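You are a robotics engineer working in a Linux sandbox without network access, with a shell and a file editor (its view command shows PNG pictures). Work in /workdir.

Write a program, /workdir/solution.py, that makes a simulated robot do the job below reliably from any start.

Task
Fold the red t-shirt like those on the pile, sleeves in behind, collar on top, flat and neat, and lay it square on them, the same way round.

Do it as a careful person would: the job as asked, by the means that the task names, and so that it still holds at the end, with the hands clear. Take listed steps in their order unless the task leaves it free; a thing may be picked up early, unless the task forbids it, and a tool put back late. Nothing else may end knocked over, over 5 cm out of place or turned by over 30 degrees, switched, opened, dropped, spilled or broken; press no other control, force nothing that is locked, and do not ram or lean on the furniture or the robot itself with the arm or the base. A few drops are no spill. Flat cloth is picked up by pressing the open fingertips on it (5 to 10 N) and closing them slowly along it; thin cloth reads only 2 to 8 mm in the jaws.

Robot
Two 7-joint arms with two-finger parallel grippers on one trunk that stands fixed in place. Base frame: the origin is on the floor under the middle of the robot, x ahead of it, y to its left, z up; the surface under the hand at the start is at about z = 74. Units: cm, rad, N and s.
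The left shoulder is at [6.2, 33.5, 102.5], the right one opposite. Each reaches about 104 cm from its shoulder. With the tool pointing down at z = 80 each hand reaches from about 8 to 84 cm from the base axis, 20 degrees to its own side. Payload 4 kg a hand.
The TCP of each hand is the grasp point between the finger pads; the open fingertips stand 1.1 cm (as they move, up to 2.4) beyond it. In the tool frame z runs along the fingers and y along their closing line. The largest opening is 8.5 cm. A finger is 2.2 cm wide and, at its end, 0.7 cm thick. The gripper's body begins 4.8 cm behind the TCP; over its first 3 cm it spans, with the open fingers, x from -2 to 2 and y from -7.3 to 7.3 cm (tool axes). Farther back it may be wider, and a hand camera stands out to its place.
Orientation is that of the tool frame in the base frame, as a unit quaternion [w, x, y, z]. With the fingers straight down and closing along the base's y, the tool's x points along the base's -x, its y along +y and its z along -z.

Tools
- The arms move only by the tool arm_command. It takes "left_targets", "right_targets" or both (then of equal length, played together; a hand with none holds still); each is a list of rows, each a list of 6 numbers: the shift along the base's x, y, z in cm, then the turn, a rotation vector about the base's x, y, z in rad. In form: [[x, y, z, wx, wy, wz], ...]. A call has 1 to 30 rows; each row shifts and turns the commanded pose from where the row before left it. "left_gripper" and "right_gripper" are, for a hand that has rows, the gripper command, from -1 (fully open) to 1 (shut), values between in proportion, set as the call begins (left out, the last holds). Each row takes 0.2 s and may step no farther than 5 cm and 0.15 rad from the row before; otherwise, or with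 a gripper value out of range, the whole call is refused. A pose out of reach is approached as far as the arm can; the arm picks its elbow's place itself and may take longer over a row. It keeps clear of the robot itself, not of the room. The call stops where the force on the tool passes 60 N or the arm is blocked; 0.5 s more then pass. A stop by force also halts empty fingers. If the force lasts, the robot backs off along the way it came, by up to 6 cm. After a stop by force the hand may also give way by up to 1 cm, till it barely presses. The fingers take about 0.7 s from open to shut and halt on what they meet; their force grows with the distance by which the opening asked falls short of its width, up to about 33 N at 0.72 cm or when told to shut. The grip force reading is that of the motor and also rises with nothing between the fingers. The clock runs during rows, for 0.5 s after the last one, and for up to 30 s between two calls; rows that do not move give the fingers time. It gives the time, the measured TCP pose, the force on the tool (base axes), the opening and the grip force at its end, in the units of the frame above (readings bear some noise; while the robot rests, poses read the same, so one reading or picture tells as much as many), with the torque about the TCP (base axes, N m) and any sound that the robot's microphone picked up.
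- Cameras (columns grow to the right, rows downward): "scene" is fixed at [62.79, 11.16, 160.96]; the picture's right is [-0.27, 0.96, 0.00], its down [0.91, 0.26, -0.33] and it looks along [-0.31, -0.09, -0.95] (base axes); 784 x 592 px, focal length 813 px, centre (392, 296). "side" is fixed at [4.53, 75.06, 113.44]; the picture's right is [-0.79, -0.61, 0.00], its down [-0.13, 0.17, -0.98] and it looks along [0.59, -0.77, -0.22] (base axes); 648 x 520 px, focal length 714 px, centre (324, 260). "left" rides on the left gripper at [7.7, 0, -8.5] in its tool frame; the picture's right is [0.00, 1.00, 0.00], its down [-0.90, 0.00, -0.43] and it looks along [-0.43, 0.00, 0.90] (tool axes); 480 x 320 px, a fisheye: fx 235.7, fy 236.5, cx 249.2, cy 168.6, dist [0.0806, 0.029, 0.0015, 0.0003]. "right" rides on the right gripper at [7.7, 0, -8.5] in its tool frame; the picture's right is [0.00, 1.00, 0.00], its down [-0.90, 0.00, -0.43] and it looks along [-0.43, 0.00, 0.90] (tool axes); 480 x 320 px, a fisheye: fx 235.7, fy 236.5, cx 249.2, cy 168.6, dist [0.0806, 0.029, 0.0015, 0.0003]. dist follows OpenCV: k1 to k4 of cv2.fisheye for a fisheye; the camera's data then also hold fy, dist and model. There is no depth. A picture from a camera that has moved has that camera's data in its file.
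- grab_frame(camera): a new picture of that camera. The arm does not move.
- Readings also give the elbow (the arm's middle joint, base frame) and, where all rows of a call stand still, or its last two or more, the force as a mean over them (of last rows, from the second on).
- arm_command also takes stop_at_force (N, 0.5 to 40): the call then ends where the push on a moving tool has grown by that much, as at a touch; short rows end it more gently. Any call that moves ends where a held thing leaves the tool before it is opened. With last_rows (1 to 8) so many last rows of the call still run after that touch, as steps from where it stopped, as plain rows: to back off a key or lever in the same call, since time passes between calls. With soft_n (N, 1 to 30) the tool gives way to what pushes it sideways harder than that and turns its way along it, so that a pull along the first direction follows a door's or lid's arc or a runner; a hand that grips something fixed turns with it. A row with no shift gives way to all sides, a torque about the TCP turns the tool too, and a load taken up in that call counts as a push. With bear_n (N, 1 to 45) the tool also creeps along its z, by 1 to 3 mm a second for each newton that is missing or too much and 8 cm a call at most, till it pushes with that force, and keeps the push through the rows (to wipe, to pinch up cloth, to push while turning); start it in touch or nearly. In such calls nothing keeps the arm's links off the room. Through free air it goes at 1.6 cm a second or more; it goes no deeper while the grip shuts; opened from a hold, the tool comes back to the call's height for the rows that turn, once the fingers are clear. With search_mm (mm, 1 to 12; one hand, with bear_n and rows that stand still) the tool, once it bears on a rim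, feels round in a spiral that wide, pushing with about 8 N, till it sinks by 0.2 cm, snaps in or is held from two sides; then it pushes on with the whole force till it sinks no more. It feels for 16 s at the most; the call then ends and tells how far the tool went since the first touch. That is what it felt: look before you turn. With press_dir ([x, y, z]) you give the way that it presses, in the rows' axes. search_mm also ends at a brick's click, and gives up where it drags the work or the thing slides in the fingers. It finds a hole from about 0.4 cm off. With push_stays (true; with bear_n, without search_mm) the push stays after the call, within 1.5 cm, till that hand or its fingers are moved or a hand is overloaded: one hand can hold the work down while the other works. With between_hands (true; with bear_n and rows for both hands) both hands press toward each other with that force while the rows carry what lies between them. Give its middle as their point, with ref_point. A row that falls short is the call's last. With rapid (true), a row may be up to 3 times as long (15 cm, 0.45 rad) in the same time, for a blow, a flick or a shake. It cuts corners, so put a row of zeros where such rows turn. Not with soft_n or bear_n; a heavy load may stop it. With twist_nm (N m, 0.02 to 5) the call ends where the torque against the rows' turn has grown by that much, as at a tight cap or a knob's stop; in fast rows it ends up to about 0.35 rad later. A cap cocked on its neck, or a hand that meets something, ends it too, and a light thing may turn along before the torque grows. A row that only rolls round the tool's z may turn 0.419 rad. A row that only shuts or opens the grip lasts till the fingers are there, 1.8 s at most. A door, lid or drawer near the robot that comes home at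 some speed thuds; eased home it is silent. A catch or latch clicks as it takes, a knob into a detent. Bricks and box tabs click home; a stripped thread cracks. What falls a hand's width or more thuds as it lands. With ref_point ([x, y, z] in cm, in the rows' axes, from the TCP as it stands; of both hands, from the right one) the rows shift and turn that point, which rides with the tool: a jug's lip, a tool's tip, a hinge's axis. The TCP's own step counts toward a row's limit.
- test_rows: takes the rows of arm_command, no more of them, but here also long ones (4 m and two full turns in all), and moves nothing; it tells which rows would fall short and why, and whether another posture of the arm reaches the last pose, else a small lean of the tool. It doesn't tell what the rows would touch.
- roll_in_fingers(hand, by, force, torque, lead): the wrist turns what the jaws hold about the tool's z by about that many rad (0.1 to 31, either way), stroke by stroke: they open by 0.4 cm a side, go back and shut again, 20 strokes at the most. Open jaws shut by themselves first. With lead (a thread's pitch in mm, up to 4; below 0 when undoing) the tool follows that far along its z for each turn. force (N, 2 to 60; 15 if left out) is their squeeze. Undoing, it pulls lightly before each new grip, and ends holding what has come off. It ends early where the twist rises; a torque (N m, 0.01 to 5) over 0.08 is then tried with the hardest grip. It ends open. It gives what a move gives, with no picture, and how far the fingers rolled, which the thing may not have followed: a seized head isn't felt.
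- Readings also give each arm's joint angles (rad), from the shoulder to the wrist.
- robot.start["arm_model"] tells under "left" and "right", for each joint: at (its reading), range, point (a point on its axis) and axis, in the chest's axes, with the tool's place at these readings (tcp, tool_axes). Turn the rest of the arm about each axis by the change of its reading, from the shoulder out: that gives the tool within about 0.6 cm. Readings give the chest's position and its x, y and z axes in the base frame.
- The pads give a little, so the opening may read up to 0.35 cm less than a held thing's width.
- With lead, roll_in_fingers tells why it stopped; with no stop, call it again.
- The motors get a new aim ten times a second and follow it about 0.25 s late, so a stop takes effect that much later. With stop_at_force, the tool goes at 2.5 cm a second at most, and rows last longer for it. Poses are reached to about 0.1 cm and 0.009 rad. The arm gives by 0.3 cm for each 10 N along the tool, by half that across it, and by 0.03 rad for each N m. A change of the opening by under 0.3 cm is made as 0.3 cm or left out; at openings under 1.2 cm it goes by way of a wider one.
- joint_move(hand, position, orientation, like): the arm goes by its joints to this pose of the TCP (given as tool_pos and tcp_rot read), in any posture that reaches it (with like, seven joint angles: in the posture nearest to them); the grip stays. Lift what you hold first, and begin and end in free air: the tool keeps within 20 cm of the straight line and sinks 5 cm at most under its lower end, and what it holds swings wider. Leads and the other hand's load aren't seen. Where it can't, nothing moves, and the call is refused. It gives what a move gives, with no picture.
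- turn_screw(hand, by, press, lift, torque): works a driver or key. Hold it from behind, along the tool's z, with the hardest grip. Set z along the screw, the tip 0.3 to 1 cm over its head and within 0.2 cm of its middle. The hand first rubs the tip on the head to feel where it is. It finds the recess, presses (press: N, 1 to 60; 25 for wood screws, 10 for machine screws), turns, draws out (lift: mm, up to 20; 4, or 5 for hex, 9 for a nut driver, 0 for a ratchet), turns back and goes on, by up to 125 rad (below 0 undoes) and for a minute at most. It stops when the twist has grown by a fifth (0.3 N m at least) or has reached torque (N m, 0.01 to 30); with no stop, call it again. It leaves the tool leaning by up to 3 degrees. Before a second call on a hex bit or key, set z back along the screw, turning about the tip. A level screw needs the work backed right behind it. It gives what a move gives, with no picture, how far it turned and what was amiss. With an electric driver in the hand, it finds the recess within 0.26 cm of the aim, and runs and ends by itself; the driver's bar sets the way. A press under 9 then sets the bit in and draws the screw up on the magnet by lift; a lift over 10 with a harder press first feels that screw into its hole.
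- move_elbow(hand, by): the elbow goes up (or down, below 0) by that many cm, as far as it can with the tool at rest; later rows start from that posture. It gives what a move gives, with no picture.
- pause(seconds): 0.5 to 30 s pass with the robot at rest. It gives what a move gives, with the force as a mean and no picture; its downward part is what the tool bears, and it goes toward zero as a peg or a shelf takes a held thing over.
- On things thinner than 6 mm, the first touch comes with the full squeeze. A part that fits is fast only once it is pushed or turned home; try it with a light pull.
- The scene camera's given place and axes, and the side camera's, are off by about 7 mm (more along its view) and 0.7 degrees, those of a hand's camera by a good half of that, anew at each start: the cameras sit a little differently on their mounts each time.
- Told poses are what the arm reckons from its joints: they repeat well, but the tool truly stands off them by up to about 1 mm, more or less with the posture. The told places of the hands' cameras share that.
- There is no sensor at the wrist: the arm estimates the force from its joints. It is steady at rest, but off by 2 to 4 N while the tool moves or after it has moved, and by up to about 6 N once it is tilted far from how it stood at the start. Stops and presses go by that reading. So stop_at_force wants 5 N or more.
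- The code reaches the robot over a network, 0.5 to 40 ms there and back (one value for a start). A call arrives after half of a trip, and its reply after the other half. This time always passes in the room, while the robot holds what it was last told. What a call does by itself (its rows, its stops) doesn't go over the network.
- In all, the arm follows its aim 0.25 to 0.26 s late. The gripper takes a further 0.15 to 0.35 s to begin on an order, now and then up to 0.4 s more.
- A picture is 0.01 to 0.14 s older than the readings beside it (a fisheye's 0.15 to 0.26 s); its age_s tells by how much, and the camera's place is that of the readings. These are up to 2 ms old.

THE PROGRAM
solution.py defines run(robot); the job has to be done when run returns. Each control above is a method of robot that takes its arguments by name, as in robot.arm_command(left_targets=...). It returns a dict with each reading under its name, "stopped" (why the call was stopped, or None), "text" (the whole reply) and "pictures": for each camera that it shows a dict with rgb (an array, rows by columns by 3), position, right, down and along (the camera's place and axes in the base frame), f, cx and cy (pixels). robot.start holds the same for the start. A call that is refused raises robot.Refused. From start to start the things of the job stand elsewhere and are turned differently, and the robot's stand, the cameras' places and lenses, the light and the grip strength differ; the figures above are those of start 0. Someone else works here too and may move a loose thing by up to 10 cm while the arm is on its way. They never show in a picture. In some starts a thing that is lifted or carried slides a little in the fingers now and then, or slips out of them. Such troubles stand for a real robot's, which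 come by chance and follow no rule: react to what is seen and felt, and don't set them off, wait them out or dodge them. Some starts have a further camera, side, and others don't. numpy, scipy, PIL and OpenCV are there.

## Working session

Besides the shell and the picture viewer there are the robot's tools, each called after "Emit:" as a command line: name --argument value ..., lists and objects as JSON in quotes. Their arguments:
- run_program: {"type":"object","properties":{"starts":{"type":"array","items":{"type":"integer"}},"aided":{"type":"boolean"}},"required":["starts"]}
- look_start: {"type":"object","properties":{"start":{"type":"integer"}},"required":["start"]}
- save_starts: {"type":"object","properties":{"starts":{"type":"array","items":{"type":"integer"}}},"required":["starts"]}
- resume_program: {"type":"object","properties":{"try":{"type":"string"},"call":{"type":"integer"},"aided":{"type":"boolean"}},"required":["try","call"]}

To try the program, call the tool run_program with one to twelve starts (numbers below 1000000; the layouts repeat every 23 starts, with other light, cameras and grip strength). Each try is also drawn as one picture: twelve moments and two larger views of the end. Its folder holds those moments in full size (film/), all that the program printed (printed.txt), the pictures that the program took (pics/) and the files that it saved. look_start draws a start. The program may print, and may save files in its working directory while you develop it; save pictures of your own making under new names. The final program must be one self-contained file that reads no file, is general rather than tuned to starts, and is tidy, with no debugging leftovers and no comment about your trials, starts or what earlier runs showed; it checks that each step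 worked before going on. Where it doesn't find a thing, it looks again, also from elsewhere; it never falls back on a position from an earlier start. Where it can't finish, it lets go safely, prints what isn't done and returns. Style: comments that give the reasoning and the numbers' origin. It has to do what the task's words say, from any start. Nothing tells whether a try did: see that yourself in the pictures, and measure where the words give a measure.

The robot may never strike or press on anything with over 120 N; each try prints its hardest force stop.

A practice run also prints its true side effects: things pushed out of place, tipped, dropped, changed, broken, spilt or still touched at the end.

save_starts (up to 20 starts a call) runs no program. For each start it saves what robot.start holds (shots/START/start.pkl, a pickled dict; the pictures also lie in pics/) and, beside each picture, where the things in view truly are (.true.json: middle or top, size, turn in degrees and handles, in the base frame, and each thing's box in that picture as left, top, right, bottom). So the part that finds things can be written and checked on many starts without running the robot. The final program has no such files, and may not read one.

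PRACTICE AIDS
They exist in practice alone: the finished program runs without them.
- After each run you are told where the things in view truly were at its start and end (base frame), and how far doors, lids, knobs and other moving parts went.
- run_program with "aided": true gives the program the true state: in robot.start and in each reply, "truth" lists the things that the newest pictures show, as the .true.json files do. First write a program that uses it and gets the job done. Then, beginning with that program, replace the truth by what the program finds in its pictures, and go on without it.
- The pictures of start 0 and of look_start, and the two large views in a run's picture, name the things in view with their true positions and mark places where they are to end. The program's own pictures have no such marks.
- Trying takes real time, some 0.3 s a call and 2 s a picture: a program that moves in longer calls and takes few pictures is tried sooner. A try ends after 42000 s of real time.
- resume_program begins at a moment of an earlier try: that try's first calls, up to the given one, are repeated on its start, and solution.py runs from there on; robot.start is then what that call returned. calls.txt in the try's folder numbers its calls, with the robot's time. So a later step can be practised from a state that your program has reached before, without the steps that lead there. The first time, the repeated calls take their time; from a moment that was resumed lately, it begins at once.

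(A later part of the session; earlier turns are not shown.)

View /workdir/runs/010_start18/film.png

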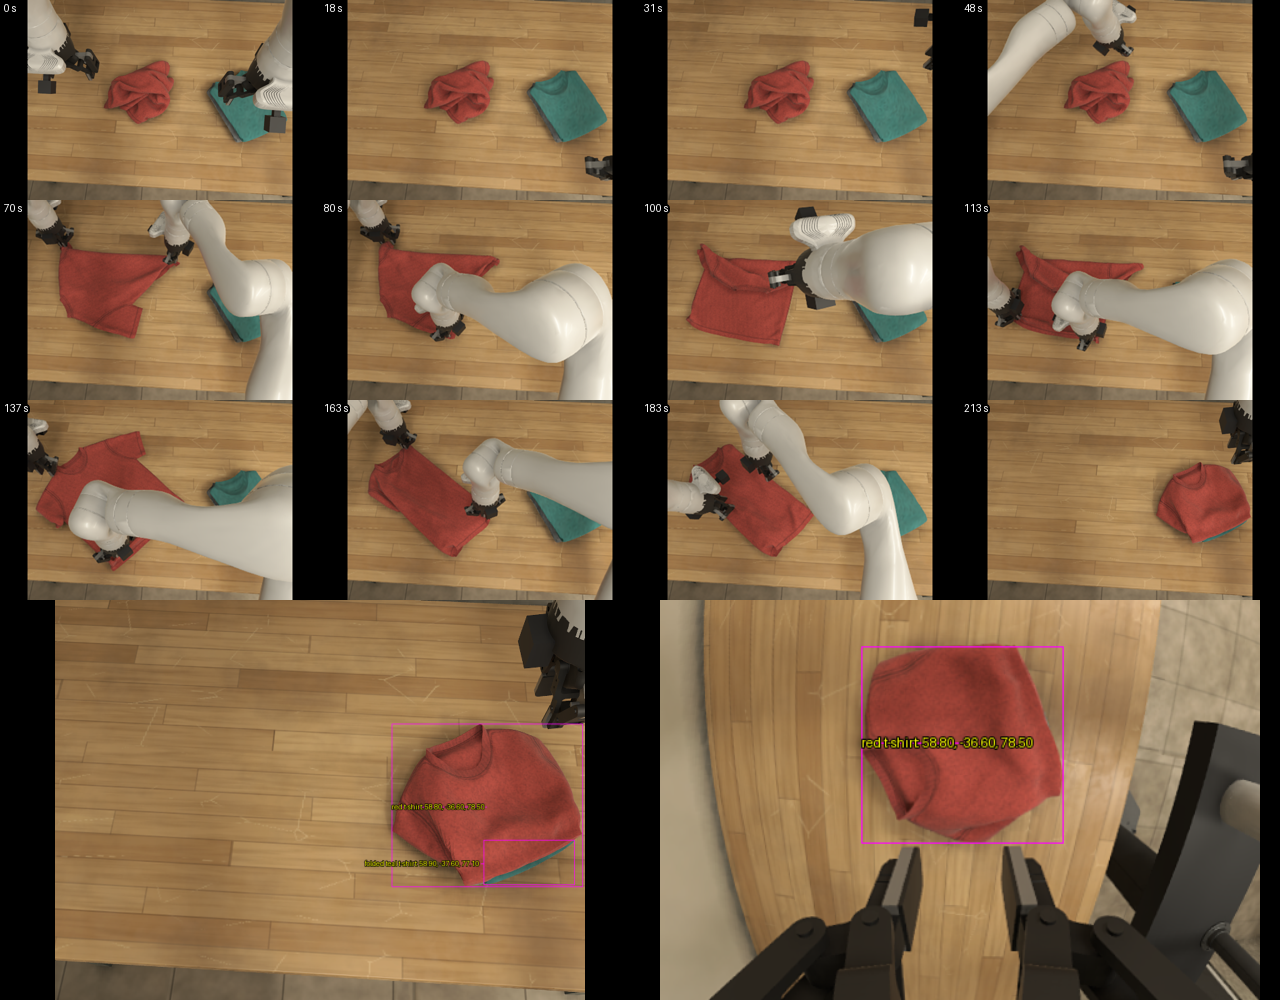

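```bash
cd /workdir; cat w/sheet.py; r=runs/010_start18; python3 w/sheet.py /tmp/s.png 4 400 400 $r/d05* $r/d06* $r/d08* $r/d09* $r/d10* $r/d11* $r/d12* $r/d13* $r/d14* $r/d15* $r/d17* $r/d18*
```

```text
import sys,glob,cv2,numpy as np,os
# sheet.py out cols w h files...
out,cols,w,h=sys.argv[1],int(sys.argv[2]),int(sys.argv[3]),int(sys.argv[4])
ims=[]
for f in sys.argv[5:]:
    im=cv2.imread(f); k=min(w/im.shape[1],h/im.shape[0]); im=cv2.resize(im,None,fx=k,fy=k,interpolation=cv2.INTER_AREA if k<1 else cv2.INTER_CUBIC)
    o=np.zeros((h,w,3),np.uint8); o[:im.shape[0],:im.shape[1]]=im[:h,:w]
    p=f.split('/'); cv2.putText(o,(p[1] if len(p)>2 else '')+' '+p[-1][:-4],(3,14),0,0.45,(0,255,255),1); ims.append(o)
while len(ims)%cols: ims.append(0*ims[0])
cv2.imwrite(out,np.vstack([np.hstack(ims[i:i+cols]) for i in range(0,len(ims),cols)]))
```

View /tmp/s.png

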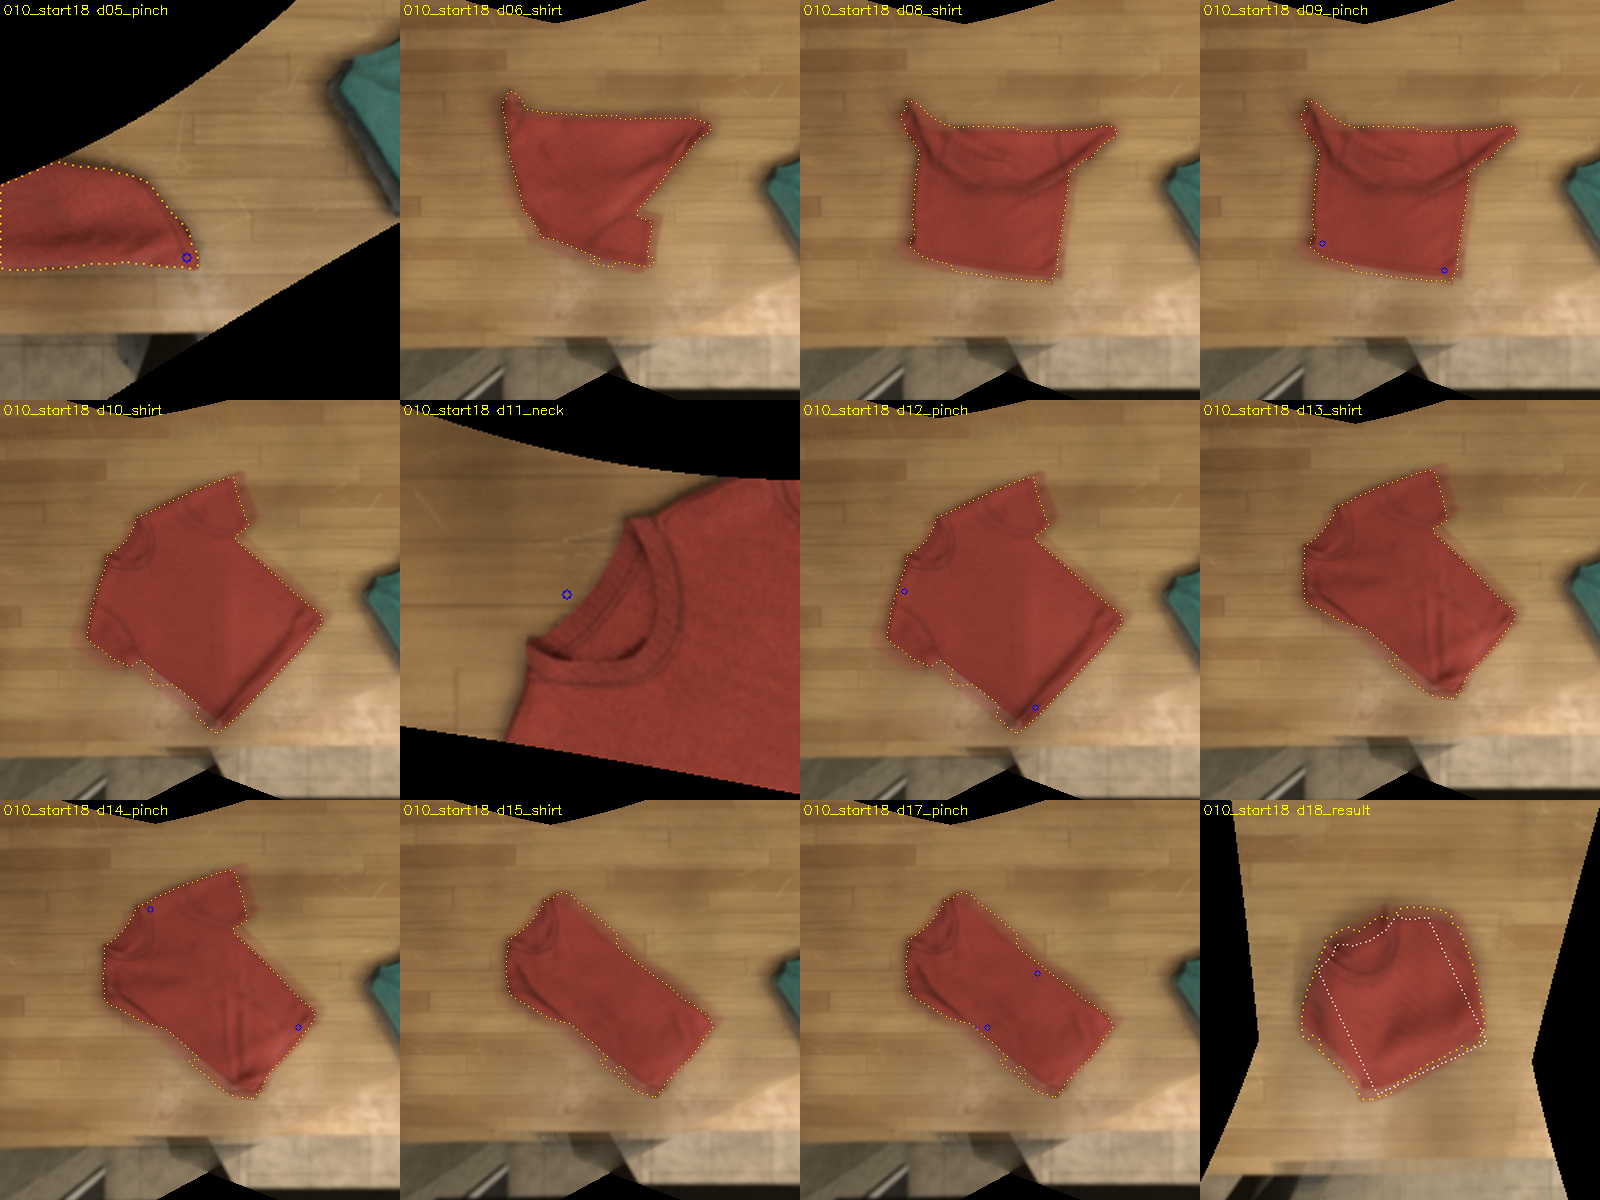

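```bash
cd /workdir; for s in 7 8 9 10 16 17 20 21; do echo == $s; grep -v '^  t=\|^  File\|^    [ ~a-z^]\|unmoved\|^height\|force on the tool changed\|^$' runs/010_start$s/log.txt | sed 's/TRUTH.*open/open/' | cut -c1-200; done
```

```text
== 7
layout 7 {'DRAG': 16.0, 'FOLD_LIFT': 18.0}
## survey t 0.0 real 0
pile [61.35, -36.99, 0.4] 21.39 17.34 misfit 0.28 sure 1.09 err [0.12, 0.18] 1.67
shirt area 344.36 open 0.24 top 81.3
hem None doubt 1.7
place [60.0, 6.0, -0.1] cost 0.07
## draw_out t 43.4 real 181
pinch left [70.87, -10.53] 2.43 open 0.24 top 81.3
pinch right [38.14, -8.49] 1.23 open 0.32 top 85.5
## lay_by_corners t 68.5 real 1183
## let_go t 74.4 real 1365
shirt area 1028.64 open 0.68 top 77.3
hem None doubt 1.7
MISHAP the hem did not come free
## let_go t 80.7 real 1437
END real 1441
== 8
layout 8 {'HEM_HEADING': 0, 'FOLD_OVER': 2.0, 'MID_FORWARD': 8.0}
## survey t 0.0 real 0
pile [47.16, -29.41, -0.14] 20.97 17.97 misfit 0.26 sure 1.07 err [-0.07, 0.28] -2.3
shirt area 339.4 open 0.24 top 81.3
hem None doubt 1.7
place [56.0, 24.0, -0.2] cost 0.06
## draw_out t 45.2 real 182
pinch left [55.89, 7.66] 2.22 open 0.24 top 81.3
pinch right [35.2, 11.57] 1.2 open 0.31 top 85.4
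## lay_by_corners t 74.5 real 1419
## let_go t 80.6 real 1606
shirt area 997.68 open 0.66 top 78.8
hem None doubt 1.7
MISHAP the hem did not come free
## let_go t 88.9 real 1668
Traceback (most recent call last):
<run_path>.Mishap: the hem did not come free
During handling of the above exception, another exception occurred:
Traceback (most recent call last):
<run_path>.Mishap: out of reach
END real 1677
== 9
layout 9 {'PINCH_OPENING': 2.0, 'LET_GO': 0.8}
## survey t 0.0 real 0
pile [53.31, -34.47, -0.17] 22.52 17.63 misfit 0.25 sure 1.31 err [0.16, 0.27] 2.47
shirt area 318.44 open 0.24 top 81.3
hem None doubt 1.7
place [62.0, 4.0, -0.0] cost 0.16
## draw_out t 45.5 real 191
pinch left [67.49, -11.95] 1.93 open 0.24 top 81.3
pinch right [46.29, -12.38] 1.32 open 0.34 top 84.7
## lay_by_corners t 76.1 real 1292
## let_go t 83.4 real 1515
shirt area 962.76 open 0.66 top 78.4
hem None doubt 1.7
pinch left [79.25, 23.64] -2.9 right [48.5, -5.14] 0.94 open 0.66 top 78.4
## lay_by_corners t 96.8 real 1663
## let_go t 103.0 real 1824
shirt area 961.04 open 0.67 top 77.5
hem [[48.41, 21.03], [47.8, -6.94]] doubt 0.99
## lay_by_hem t 110.1 real 1870
place [64.0, 6.0, 0.8] cost 8.37
pinch left [50.18, 19.41] 1.55 right [48.97, -4.85] 1.55 open 0.67 top 77.5
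MISHAP the right hand holds no cloth
## let_go t 120.7 real 2083
END real 2147
== 10
layout 10 {'DRAG': 16.0, 'FOLD_HEADING': 0, 'MID_FORWARD': 8.0, 'FOLD_LIFT': 11.0}
## survey t 0.0 real 0
pile [52.98, -47.53, 0.61] 21.23 17.15 misfit 0.19 sure 1.29 err [-0.03, -0.01] 0.76
shirt area 336.8 open 0.24 top 81.3
hem None doubt 1.7
place [60.0, 0.0, -0.0] cost 0.04
## draw_out t 44.3 real 186
pinch left [44.64, -10.47] 1.87 open 0.24 top 81.3
pinch right [40.71, -15.5] 1.56 open 0.29 top 85.3
## lay_by_corners t 72.2 real 1512
## let_go t 78.6 real 1710
shirt area 932.36 open 0.62 top 77.0
hem None doubt 1.7
pinch left [77.25, 20.11] -2.79 right [46.19, -9.22] 0.75 open 0.62 top 77.0
## lay_by_corners t 96.1 real 2010
## let_go t 102.7 real 2219
shirt area 937.4 open 0.64 top 77.8
hem [[50.75, 20.24], [44.88, -9.4]] doubt 0.49
## lay_by_hem t 109.2 real 2269
place [60.0, 8.0, -0.6] cost 8.52
pinch left [52.13, 18.28] 1.38 right [46.89, -8.09] 1.38 open 0.64 top 77.8
MISHAP stopped in row 18 (left hand): the force on the tool passed its limit at 62 N (the readings are from after the stop); the commanded pose is now the measured one
## let_go t 119.9 real 2481
END real 2538
== 16
layout 16 {'PINCH_OPENING': 2.0, 'HEM_HEADING': 0, 'MID_FORWARD': -8.0}
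## survey t 0.0 real 0
pile [54.92, -57.19, 0.5] 21.91 17.99 misfit 0.25 sure 1.24 err [0.2, 0.13] 0.65
shirt area 322.8 open 0.24 top 81.3
hem None doubt 1.7
place [60.0, 0.0, -0.0] cost 0.04
## draw_out t 41.1 real 173
pinch left [57.7, -23.33] 2.32 open 0.24 top 81.3
pinch right [39.18, -16.18] 1.12 open 0.32 top 84.7
## lay_by_corners t 68.0 real 1239
## let_go t 74.4 real 1438
shirt area 939.28 open 0.64 top 77.1
hem None doubt 1.7
pinch left [74.19, 20.78] -1.64 right [44.38, -7.48] 0.58 open 0.64 top 77.1
## lay_by_corners t 91.1 real 1728
## let_go t 97.7 real 1900
shirt area 1030.84 open 0.71 top 77.0
hem [[49.68, 19.96], [46.1, -8.76]] doubt 0.66
## lay_by_hem t 104.2 real 1955
place [62.0, 8.0, 0.8] cost 5.34
pinch left [51.17, 18.08] -0.12 right [47.8, -7.07] -0.12 open 0.71 top 77.0
## let_go t 124.4 real 2333
shirt area 1350.32 open 0.93 top 76.9
   = misfit 0.3 front 5.86 neck_off [-1.7, -0.6] widths [29.4, 29.6, 30.0, 30.4, 30.8, 31.1, 31.1, 31.4, 31.6] long 41.41
   flat True hem [45.77, -6.93] neck [76.3, 21.05] open 0.93 top 76.9
## fold_under t 134.7 real 2385
pinch left [67.91, 25.9] 0.74 right [40.71, 0.97] 0.74 open 0.93 top 76.9
## let_go t 147.7 real 2608
shirt area 1076.68 open 0.75 top 76.9
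## fold_under t 154.3 real 2654
pinch left [80.76, 13.13] 0.75 right [53.35, -12.18] 0.75 open 0.75 top 76.9
MISHAP the left hand holds no cloth
## let_go t 164.3 real 2799
END real 2836
== 17
layout 17 {'DRAG': 12.0, 'HEM_HEADING': 0, 'FOLD_HEADING': 0, 'FOLD_OVER': 1.0}
## survey t 0.0 real 0
pile [52.36, -29.04, 0.35] 21.83 17.4 misfit 0.19 sure 1.39 err [0.11, 0.13] 0.11
shirt area 327.24 open 0.24 top 81.3
hem None doubt 1.7
place [60.0, 12.0, -0.1] cost 0.1
## draw_out t 46.5 real 202
pinch left [69.62, -4.8] 2.47 open 0.24 top 81.3
pinch right [42.33, -3.29] 0.87 open 0.33 top 85.5
## lay_by_corners t 73.7 real 1194
## let_go t 80.6 real 1417
shirt area 873.8 open 0.6 top 77.4
hem None doubt 1.7
MISHAP the hem did not come free
## let_go t 87.2 real 1481
END real 1485
== 20
layout 20 {'FOLD_OVER': 3.0, 'LET_GO': 0.8, 'MID_FORWARD': 8.0}
## survey t 0.0 real 0
pile [58.84, -35.44, 0.29] 21.65 17.67 misfit 0.19 sure 1.28 err [0.29, -0.23] 0.42
shirt area 338.76 open 0.24 top 81.3
hem None doubt 1.7
place [62.0, 6.0, -0.0] cost 0.21
## draw_out t 41.2 real 162
pinch left [73.02, -9.17] 2.14 open 0.24 top 81.3
pinch right [43.4, -10.13] 1.43 open 0.31 top 85.8
## lay_by_corners t 62.0 real 964
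MISHAP the right hand holds no cloth
## let_go t 65.3 real 1088
END real 1148
== 21
layout 21 {'DRAG': 16.0, 'PINCH_OPENING': 4.0, 'FOLD_LIFT': 11.0}
## survey t 0.0 real 0
pile [45.19, -38.74, 0.15] 21.52 17.32 misfit 0.21 sure 1.34 err [0.11, 0.15] 0.36
shirt area 349.48 open 0.24 top 81.3
hem None doubt 1.7
place [60.0, 0.0, -0.0] cost 0.04
## draw_out t 43.3 real 183
pinch left [59.41, -16.0] 2.24 open 0.24 top 81.3
pinch right [38.54, -15.22] 1.22 open 0.33 top 86.3
## lay_by_corners t 64.6 real 1055
## let_go t 70.3 real 1309
shirt area 959.96 open 0.63 top 77.5
hem None doubt 1.7
pinch left [76.74, 21.32] -2.34 right [47.33, -9.81] 0.69 open 0.63 top 77.5
## lay_by_corners t 86.3 real 1592
## let_go t 92.7 real 1786
shirt area 993.56 open 0.65 top 78.5
hem [[49.79, 19.99], [45.74, -9.62]] doubt 0.39
## lay_by_hem t 99.6 real 1869
place [60.0, 8.0, -0.6] cost 8.73
pinch left [51.45, 18.26] 1.43 right [47.58, -8.08] 1.43 open 0.65 top 78.5
MISHAP stopped in row 19 (left hand): the force on the tool passed its limit at 64 N (the readings are from after the stop); the commanded pose is now the measured one
## let_go t 114.9 real 2211
END real 2265
```

```bash
cd /workdir; f=""; for s in 7 8 17 20; do f="$f $(ls runs/010_start$s/d0[4-9]*)"; done; python3 w/sheet.py /tmp/s.png 5 320 320 $f; f=""; for s in 9 10 21 16; do f="$f $(ls runs/010_start$s/d0[5-9]* runs/010_start$s/d1* 2>/dev/null)"; done; python3 w/sheet.py /tmp/s2.png 6 300 300 $f
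```

```text
(no output)
```

View /tmp/s.png

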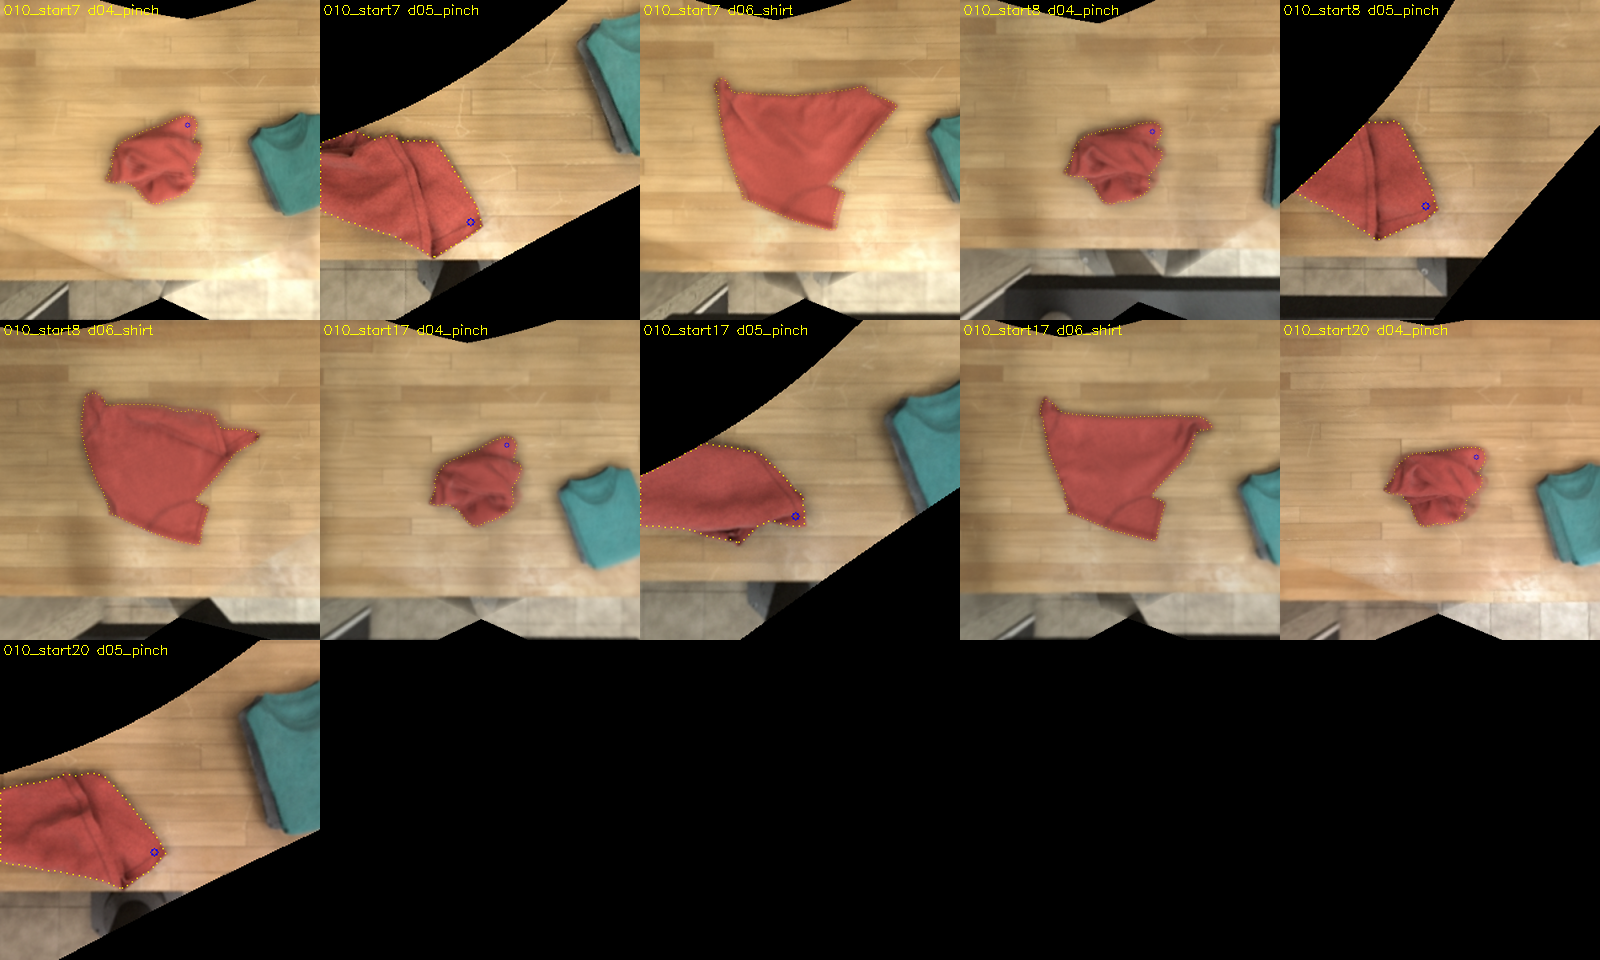

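View /tmp/s2.png

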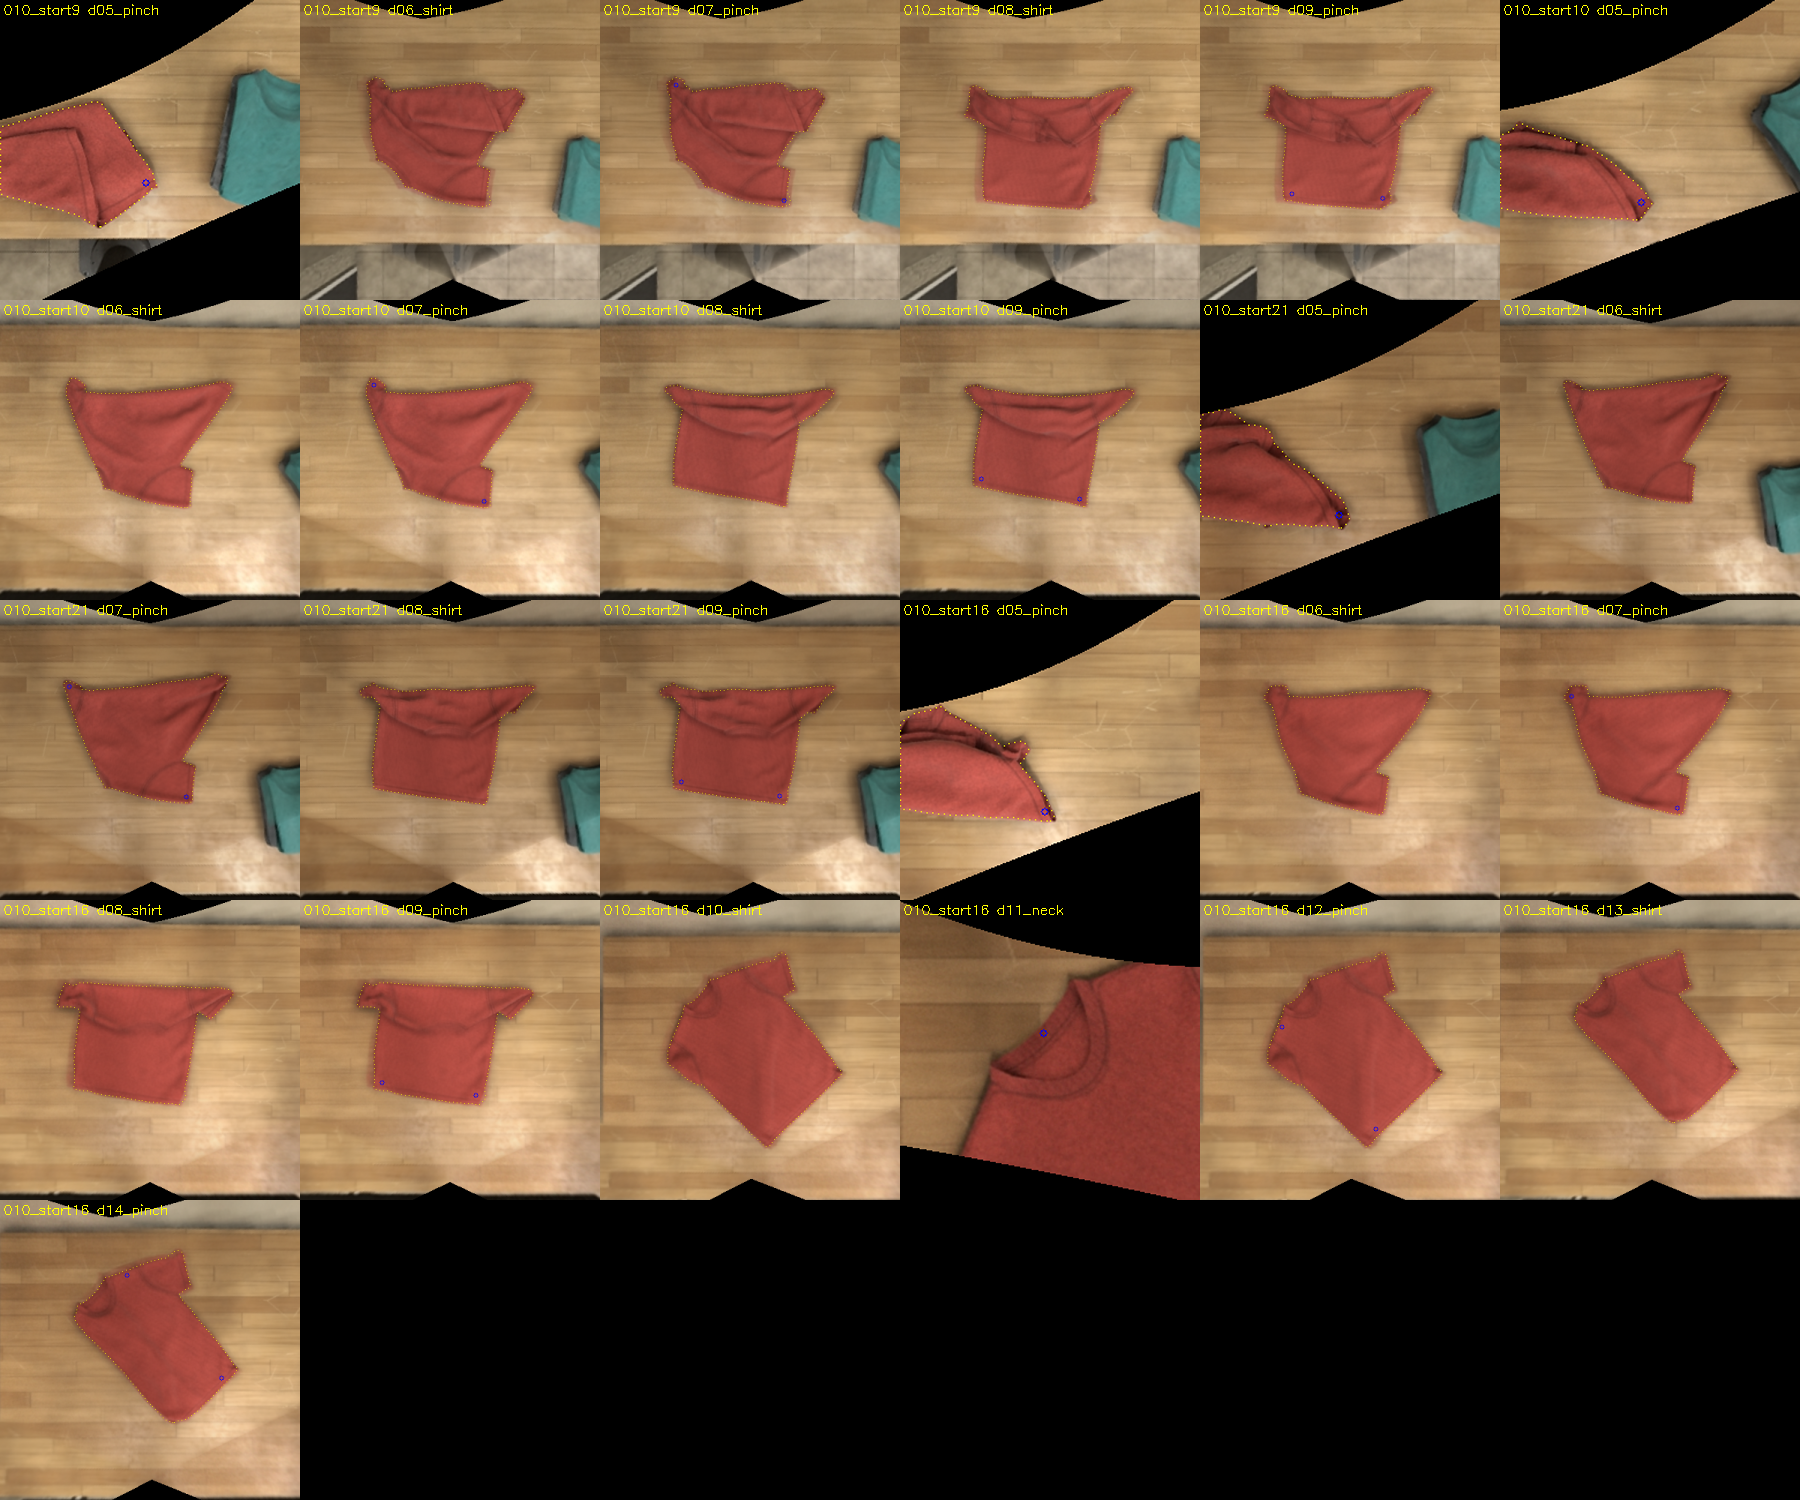

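```bash
cd /workdir; head -c 1500 runs/010_start3/calls.txt; echo; tail -n 4 runs/010_start3/calls.txt | cut -c1-600; ls runs/008_start3 runs/010_start3; for s in 15 8 9 16 20 10 21; do echo == $s; grep -B7 -A3 MISHAP runs/010_start$s/log.txt | grep -v '^  File\|^    [ ~a-z^]\|unmoved' | sed 's/TRUTH.*open/open/' | cut -c1-220 | head -11; done
```

```text
1 5.2 s arm_command
2 5.2 s grab_frame
3 5.2 s grab_frame
4 7.1 s arm_command
5 7.2 s grab_frame
6 7.2 s grab_frame
7 8.7 s arm_command
8 8.7 s grab_frame
9 8.7 s grab_frame
10 12.8 s arm_command
11 15.3 s arm_command
12 16.0 s arm_command
13 16.9 s arm_command
14 17.6 s arm_command
15 19.3 s arm_command
16 21.3 s arm_command
17 25.8 s arm_command
18 26.5 s arm_command
19 27.8 s arm_command
20 30.5 s arm_command
21 30.5 s grab_frame
22 31.7 s arm_command
23 31.7 s grab_frame
24 36.2 s arm_command
25 36.2 s grab_frame
26 37.3 s arm_command
27 37.4 s grab_frame
28 40.9 s arm_command
29 40.9 s grab_frame
30 40.9 s grab_frame
31 42.5 s arm_command
32 42.5 s grab_frame
33 42.5 s grab_frame
34 44.7 s arm_command
35 47.2 s arm_command
36 48.5 s arm_command

33 42.5 s grab_frame
34 44.7 s arm_command
35 47.2 s arm_command
36 48.5 s arm_command
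runs/008_start3:
calls.txt
d01_survey.png
d02_pile.png
d03_shirt.png
d04_tip.png
film.png
log.txt
printed.txt
scene.pkl
solution.py

runs/010_start3:
calls.txt
d01_survey.png
d02_pile.png
d03_shirt.png
d04_pinch.png
film.png
log.txt
printed.txt
solution.py
== 15
hem None doubt 1.7
place [56.0, 24.0, -0.2] cost 0.06
## draw_out t 42.5 real 184
  t=45.1 dt=2.6 rows=7 real=8  R [32.11, -33.5, 110.26] F[-2.2, 0.4, 2.2] w=3.01 g=0.0
pinch left [68.44, 10.75] 2.35 open 0.24 top 81.3
  t=48.4 dt=3.3 rows=8 real=10  L [67.41, 11.93, 88.84] F[-0.5, -0.1, -0.3] w=3.01 g=0.0
MISHAP out of reach
## let_go t 48.4 real 202
  t=49.7 dt=1.3 rows=4 real=4  L [67.42, 12.03, 89.46] F[0.2, 0.9, -0.5] w=3.47 g=0.0 R [32.13, -33.46, 113.21] F[0.0, 0.8, 1.9] w=3.47 g=0.1
--
During handling of the above exception, another exception occurred:
== 8
  t=80.6 dt=3.6 rows=12 real=100  L [75.48, 40.22, 78.04] F[1.8, 2.2, 0.9] w=0.65 g=7.3 R [67.64, 1.12, 77.84] F[-0.5, -1.4, -0.5] w=0.24 g=8.2
## let_go t 80.6 real 1606
  t=83.5 dt=2.9 rows=4 real=44  L [75.3, 40.22, 89.95] F[1.3, 1.2, 2.1] w=3.53 g=0.1 R [67.46, 1.06, 89.78] F[-0.3, -0.8, -1.5] w=3.53 g=0.0
  t=86.7 dt=3.2 rows=9 real=8  L [45.1, 34.3, 114.18] F[0.5, 0.2, 0.8] w=3.53 g=0.2 R [41.19, 0.07, 113.66] F[-0.3, -0.1, -3.0] w=3.53 g=0.0
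  t=88.9 dt=2.2 rows=4 real=5  L [46.06, 34.27, 114.44] F[0.3, 0.7, -0.9] w=3.53 g=0.0 R [41.99, 0.22, 113.97] F[-0.3, -0.6, -2.1] w=3.53 g=0.0
shirt area 997.68 open 0.66 top 78.8
hem None doubt 1.7
MISHAP the hem did not come free
## let_go t 88.9 real 1668
  t=92.2 dt=3.3 rows=4 real=8  L [46.06, 34.25, 125.53] F[3.0, -0.3, -1.3] w=3.53 g=0.1 R [42.03, 0.24, 126.01] F[0.7, -0.9, -3.7] w=3.53 g=0.0
--
== 9
place [64.0, 6.0, 0.8] cost 8.37
pinch left [50.18, 19.41] 1.55 right [48.97, -4.85] 1.55 open 0.67 top 77.5
  t=113.4 dt=3.3 rows=10 real=7  L [50.27, 19.37, 83.31] F[2.6, -0.4, 0.9] w=2.01 g=0.1 R [48.73, -4.76, 83.38] F[0.2, -0.2, 1.7] w=2.04 g=0.0
  t=114.6 dt=1.2 rows=3 real=19  L [50.3, 19.43, 76.63] F[1.9, 0.8, 6.9] w=2.01 g=0.0 R [48.79, -4.76, 76.72] F[-0.3, -2.5, 7.3] w=2.04 g=0.2
  t=120.7 dt=6.1 rows=4 real=184  L [50.32, 19.4, 76.65] F[1.8, 1.6, 9.0] w=0.27 g=9.0 R [49.0, -4.73, 76.71] F[2.3, -0.7, 7.5] w=0.0 g=35.2
MISHAP the right hand holds no cloth
## let_go t 120.7 real 2083
  t=123.3 dt=2.6 rows=4 real=63  L [50.29, 19.45, 88.41] F[1.2, -0.6, -2.0] w=2.52 g=0.0 R [48.72, -4.86, 88.4] F[0.2, 0.1, 0.1] w=2.48 g=0.0
END real 2147
== 16
## fold_under t 154.3 real 2654
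pinch left [80.76, 13.13] 0.75 right [53.35, -12.18] 0.75 open 0.75 top 76.9
  t=157.1 dt=2.8 rows=9 real=6  L [80.15, 12.75, 83.48] F[0.1, 0.0, 1.8] w=1.95 g=0.1 R [53.56, -12.14, 83.3] F[0.1, 1.6, 0.6] w=2.01 g=0.1
  t=158.2 dt=1.1 rows=3 real=12  L [80.43, 12.66, 76.81] F[0.1, 0.0, 2.2] w=1.95 g=0.1 R [53.61, -12.08, 76.65] F[-1.7, -0.5, 5.6] w=2.04 g=0.3
  t=164.3 dt=6.1 rows=4 real=125  L [80.47, 12.65, 76.79] F[-0.2, -0.1, 4.2] w=0.0 g=1.4 R [53.69, -12.03, 76.66] F[-1.1, 0.0, 4.9] w=0.12 g=42.5
MISHAP the left hand holds no cloth
## let_go t 164.3 real 2799
  t=166.8 dt=2.5 rows=4 real=37  L [80.21, 12.75, 88.57] F[0.0, -0.6, 0.7] w=2.49 g=0.0 R [53.51, -12.19, 88.35] F[0.4, 0.8, -0.9] w=2.52 g=0.1
END real 2836
== 20
pinch right [43.4, -10.13] 1.43 open 0.31 top 85.8
  t=59.1 dt=2.0 rows=7 real=76  R [43.26, -10.1, 83.09] F[0.9, -1.4, 0.2] w=3.0 g=0.1
  t=60.3 dt=1.2 rows=3 real=41  R [43.3, -10.0, 76.58] F[-2.1, -0.1, 10.1] w=3.0 g=0.5
  t=62.0 dt=1.7 rows=4 real=71  R [43.36, -9.98, 76.63] F[-1.3, -1.0, 11.5] w=0.13 g=29.3
## lay_by_corners t 62.0 real 964
  t=65.3 dt=3.3 rows=10 real=125  L [43.04, 26.0, 112.37] F[-0.8, -0.8, -0.6] w=0.4 g=29.1 R [42.83, -13.95, 112.21] F[0.1, 0.6, -0.4] w=0.07 g=29.6
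MISHAP the right hand holds no cloth
## let_go t 65.3 real 1088
  t=67.4 dt=2.1 rows=4 real=60  L [43.04, 26.08, 124.34] F[-0.7, 0.2, 0.4] w=3.46 g=0.0 R [42.83, -13.93, 124.25] F[-1.0, -1.2, -0.6] w=3.53 g=0.1
END real 1148
== 10
  t=113.6 dt=1.1 rows=3 real=13  L [52.2, 18.2, 76.58] F[-1.8, 0.4, 8.2] w=3.0 g=0.0 R [46.8, -7.9, 76.55] F[-4.6, -1.5, 4.9] w=3.03 g=0.1
  t=115.5 dt=1.9 rows=4 real=56  L [52.26, 18.13, 76.66] F[-0.7, 0.7, 5.8] w=0.39 g=30.1 R [46.91, -7.77, 76.61] F[-2.6, -0.5, 5.0] w=0.33 g=29.3
  t=119.9 dt=4.4 rows=18 real=133 stopped in row 18 (left hand): the force on the tool passed its limit at 62 N (the readings are from after the stop); the commanded pose is now the measured one L [92.25, 0.33, 115.5] F[
MISHAP stopped in row 18 (left hand): the force on the tool passed its limit at 62 N (the readings are from after the stop); the commanded pose is now the measured one
## let_go t 119.9 real 2481
  t=122.7 dt=2.8 rows=4 real=56  L [92.31, 0.84, 127.12] F[-4.6, 1.1, 1.3] w=3.6 g=1.2 R [79.94, -23.46, 130.42] F[-3.2, -0.8, -3.6] w=3.48 g=0.0
== 21
  t=104.2 dt=1.2 rows=3 real=19  L [51.54, 18.27, 76.44] F[-0.8, -1.4, 5.6] w=4.08 g=0.3 R [47.51, -7.99, 76.4] F[2.0, 0.0, 9.4] w=4.04 g=0.8
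  t=110.3 dt=6.1 rows=4 real=186  L [51.73, 18.24, 76.63] F[3.3, -0.2, 6.3] w=0.4 g=11.6 R [47.71, -7.98, 76.6] F[3.2, 1.0, 9.8] w=0.4 g=42.6
  t=114.9 dt=4.6 rows=19 real=126 stopped in row 19 (left hand): the force on the tool passed its limit at 64 N (the readings are from after the stop); the commanded pose is now the measured one L [92.3, 0.7, 115.84] F[-
MISHAP stopped in row 19 (left hand): the force on the tool passed its limit at 64 N (the readings are from after the stop); the commanded pose is now the measured one
## let_go t 114.9 real 2211
  t=117.7 dt=2.8 rows=4 real=54  L [92.35, 0.87, 127.24] F[-3.6, 2.4, -2.1] w=4.51 g=0.5 R [80.01, -23.72, 130.49] F[-0.8, -3.9, 0.7] w=4.49 g=0.2
```

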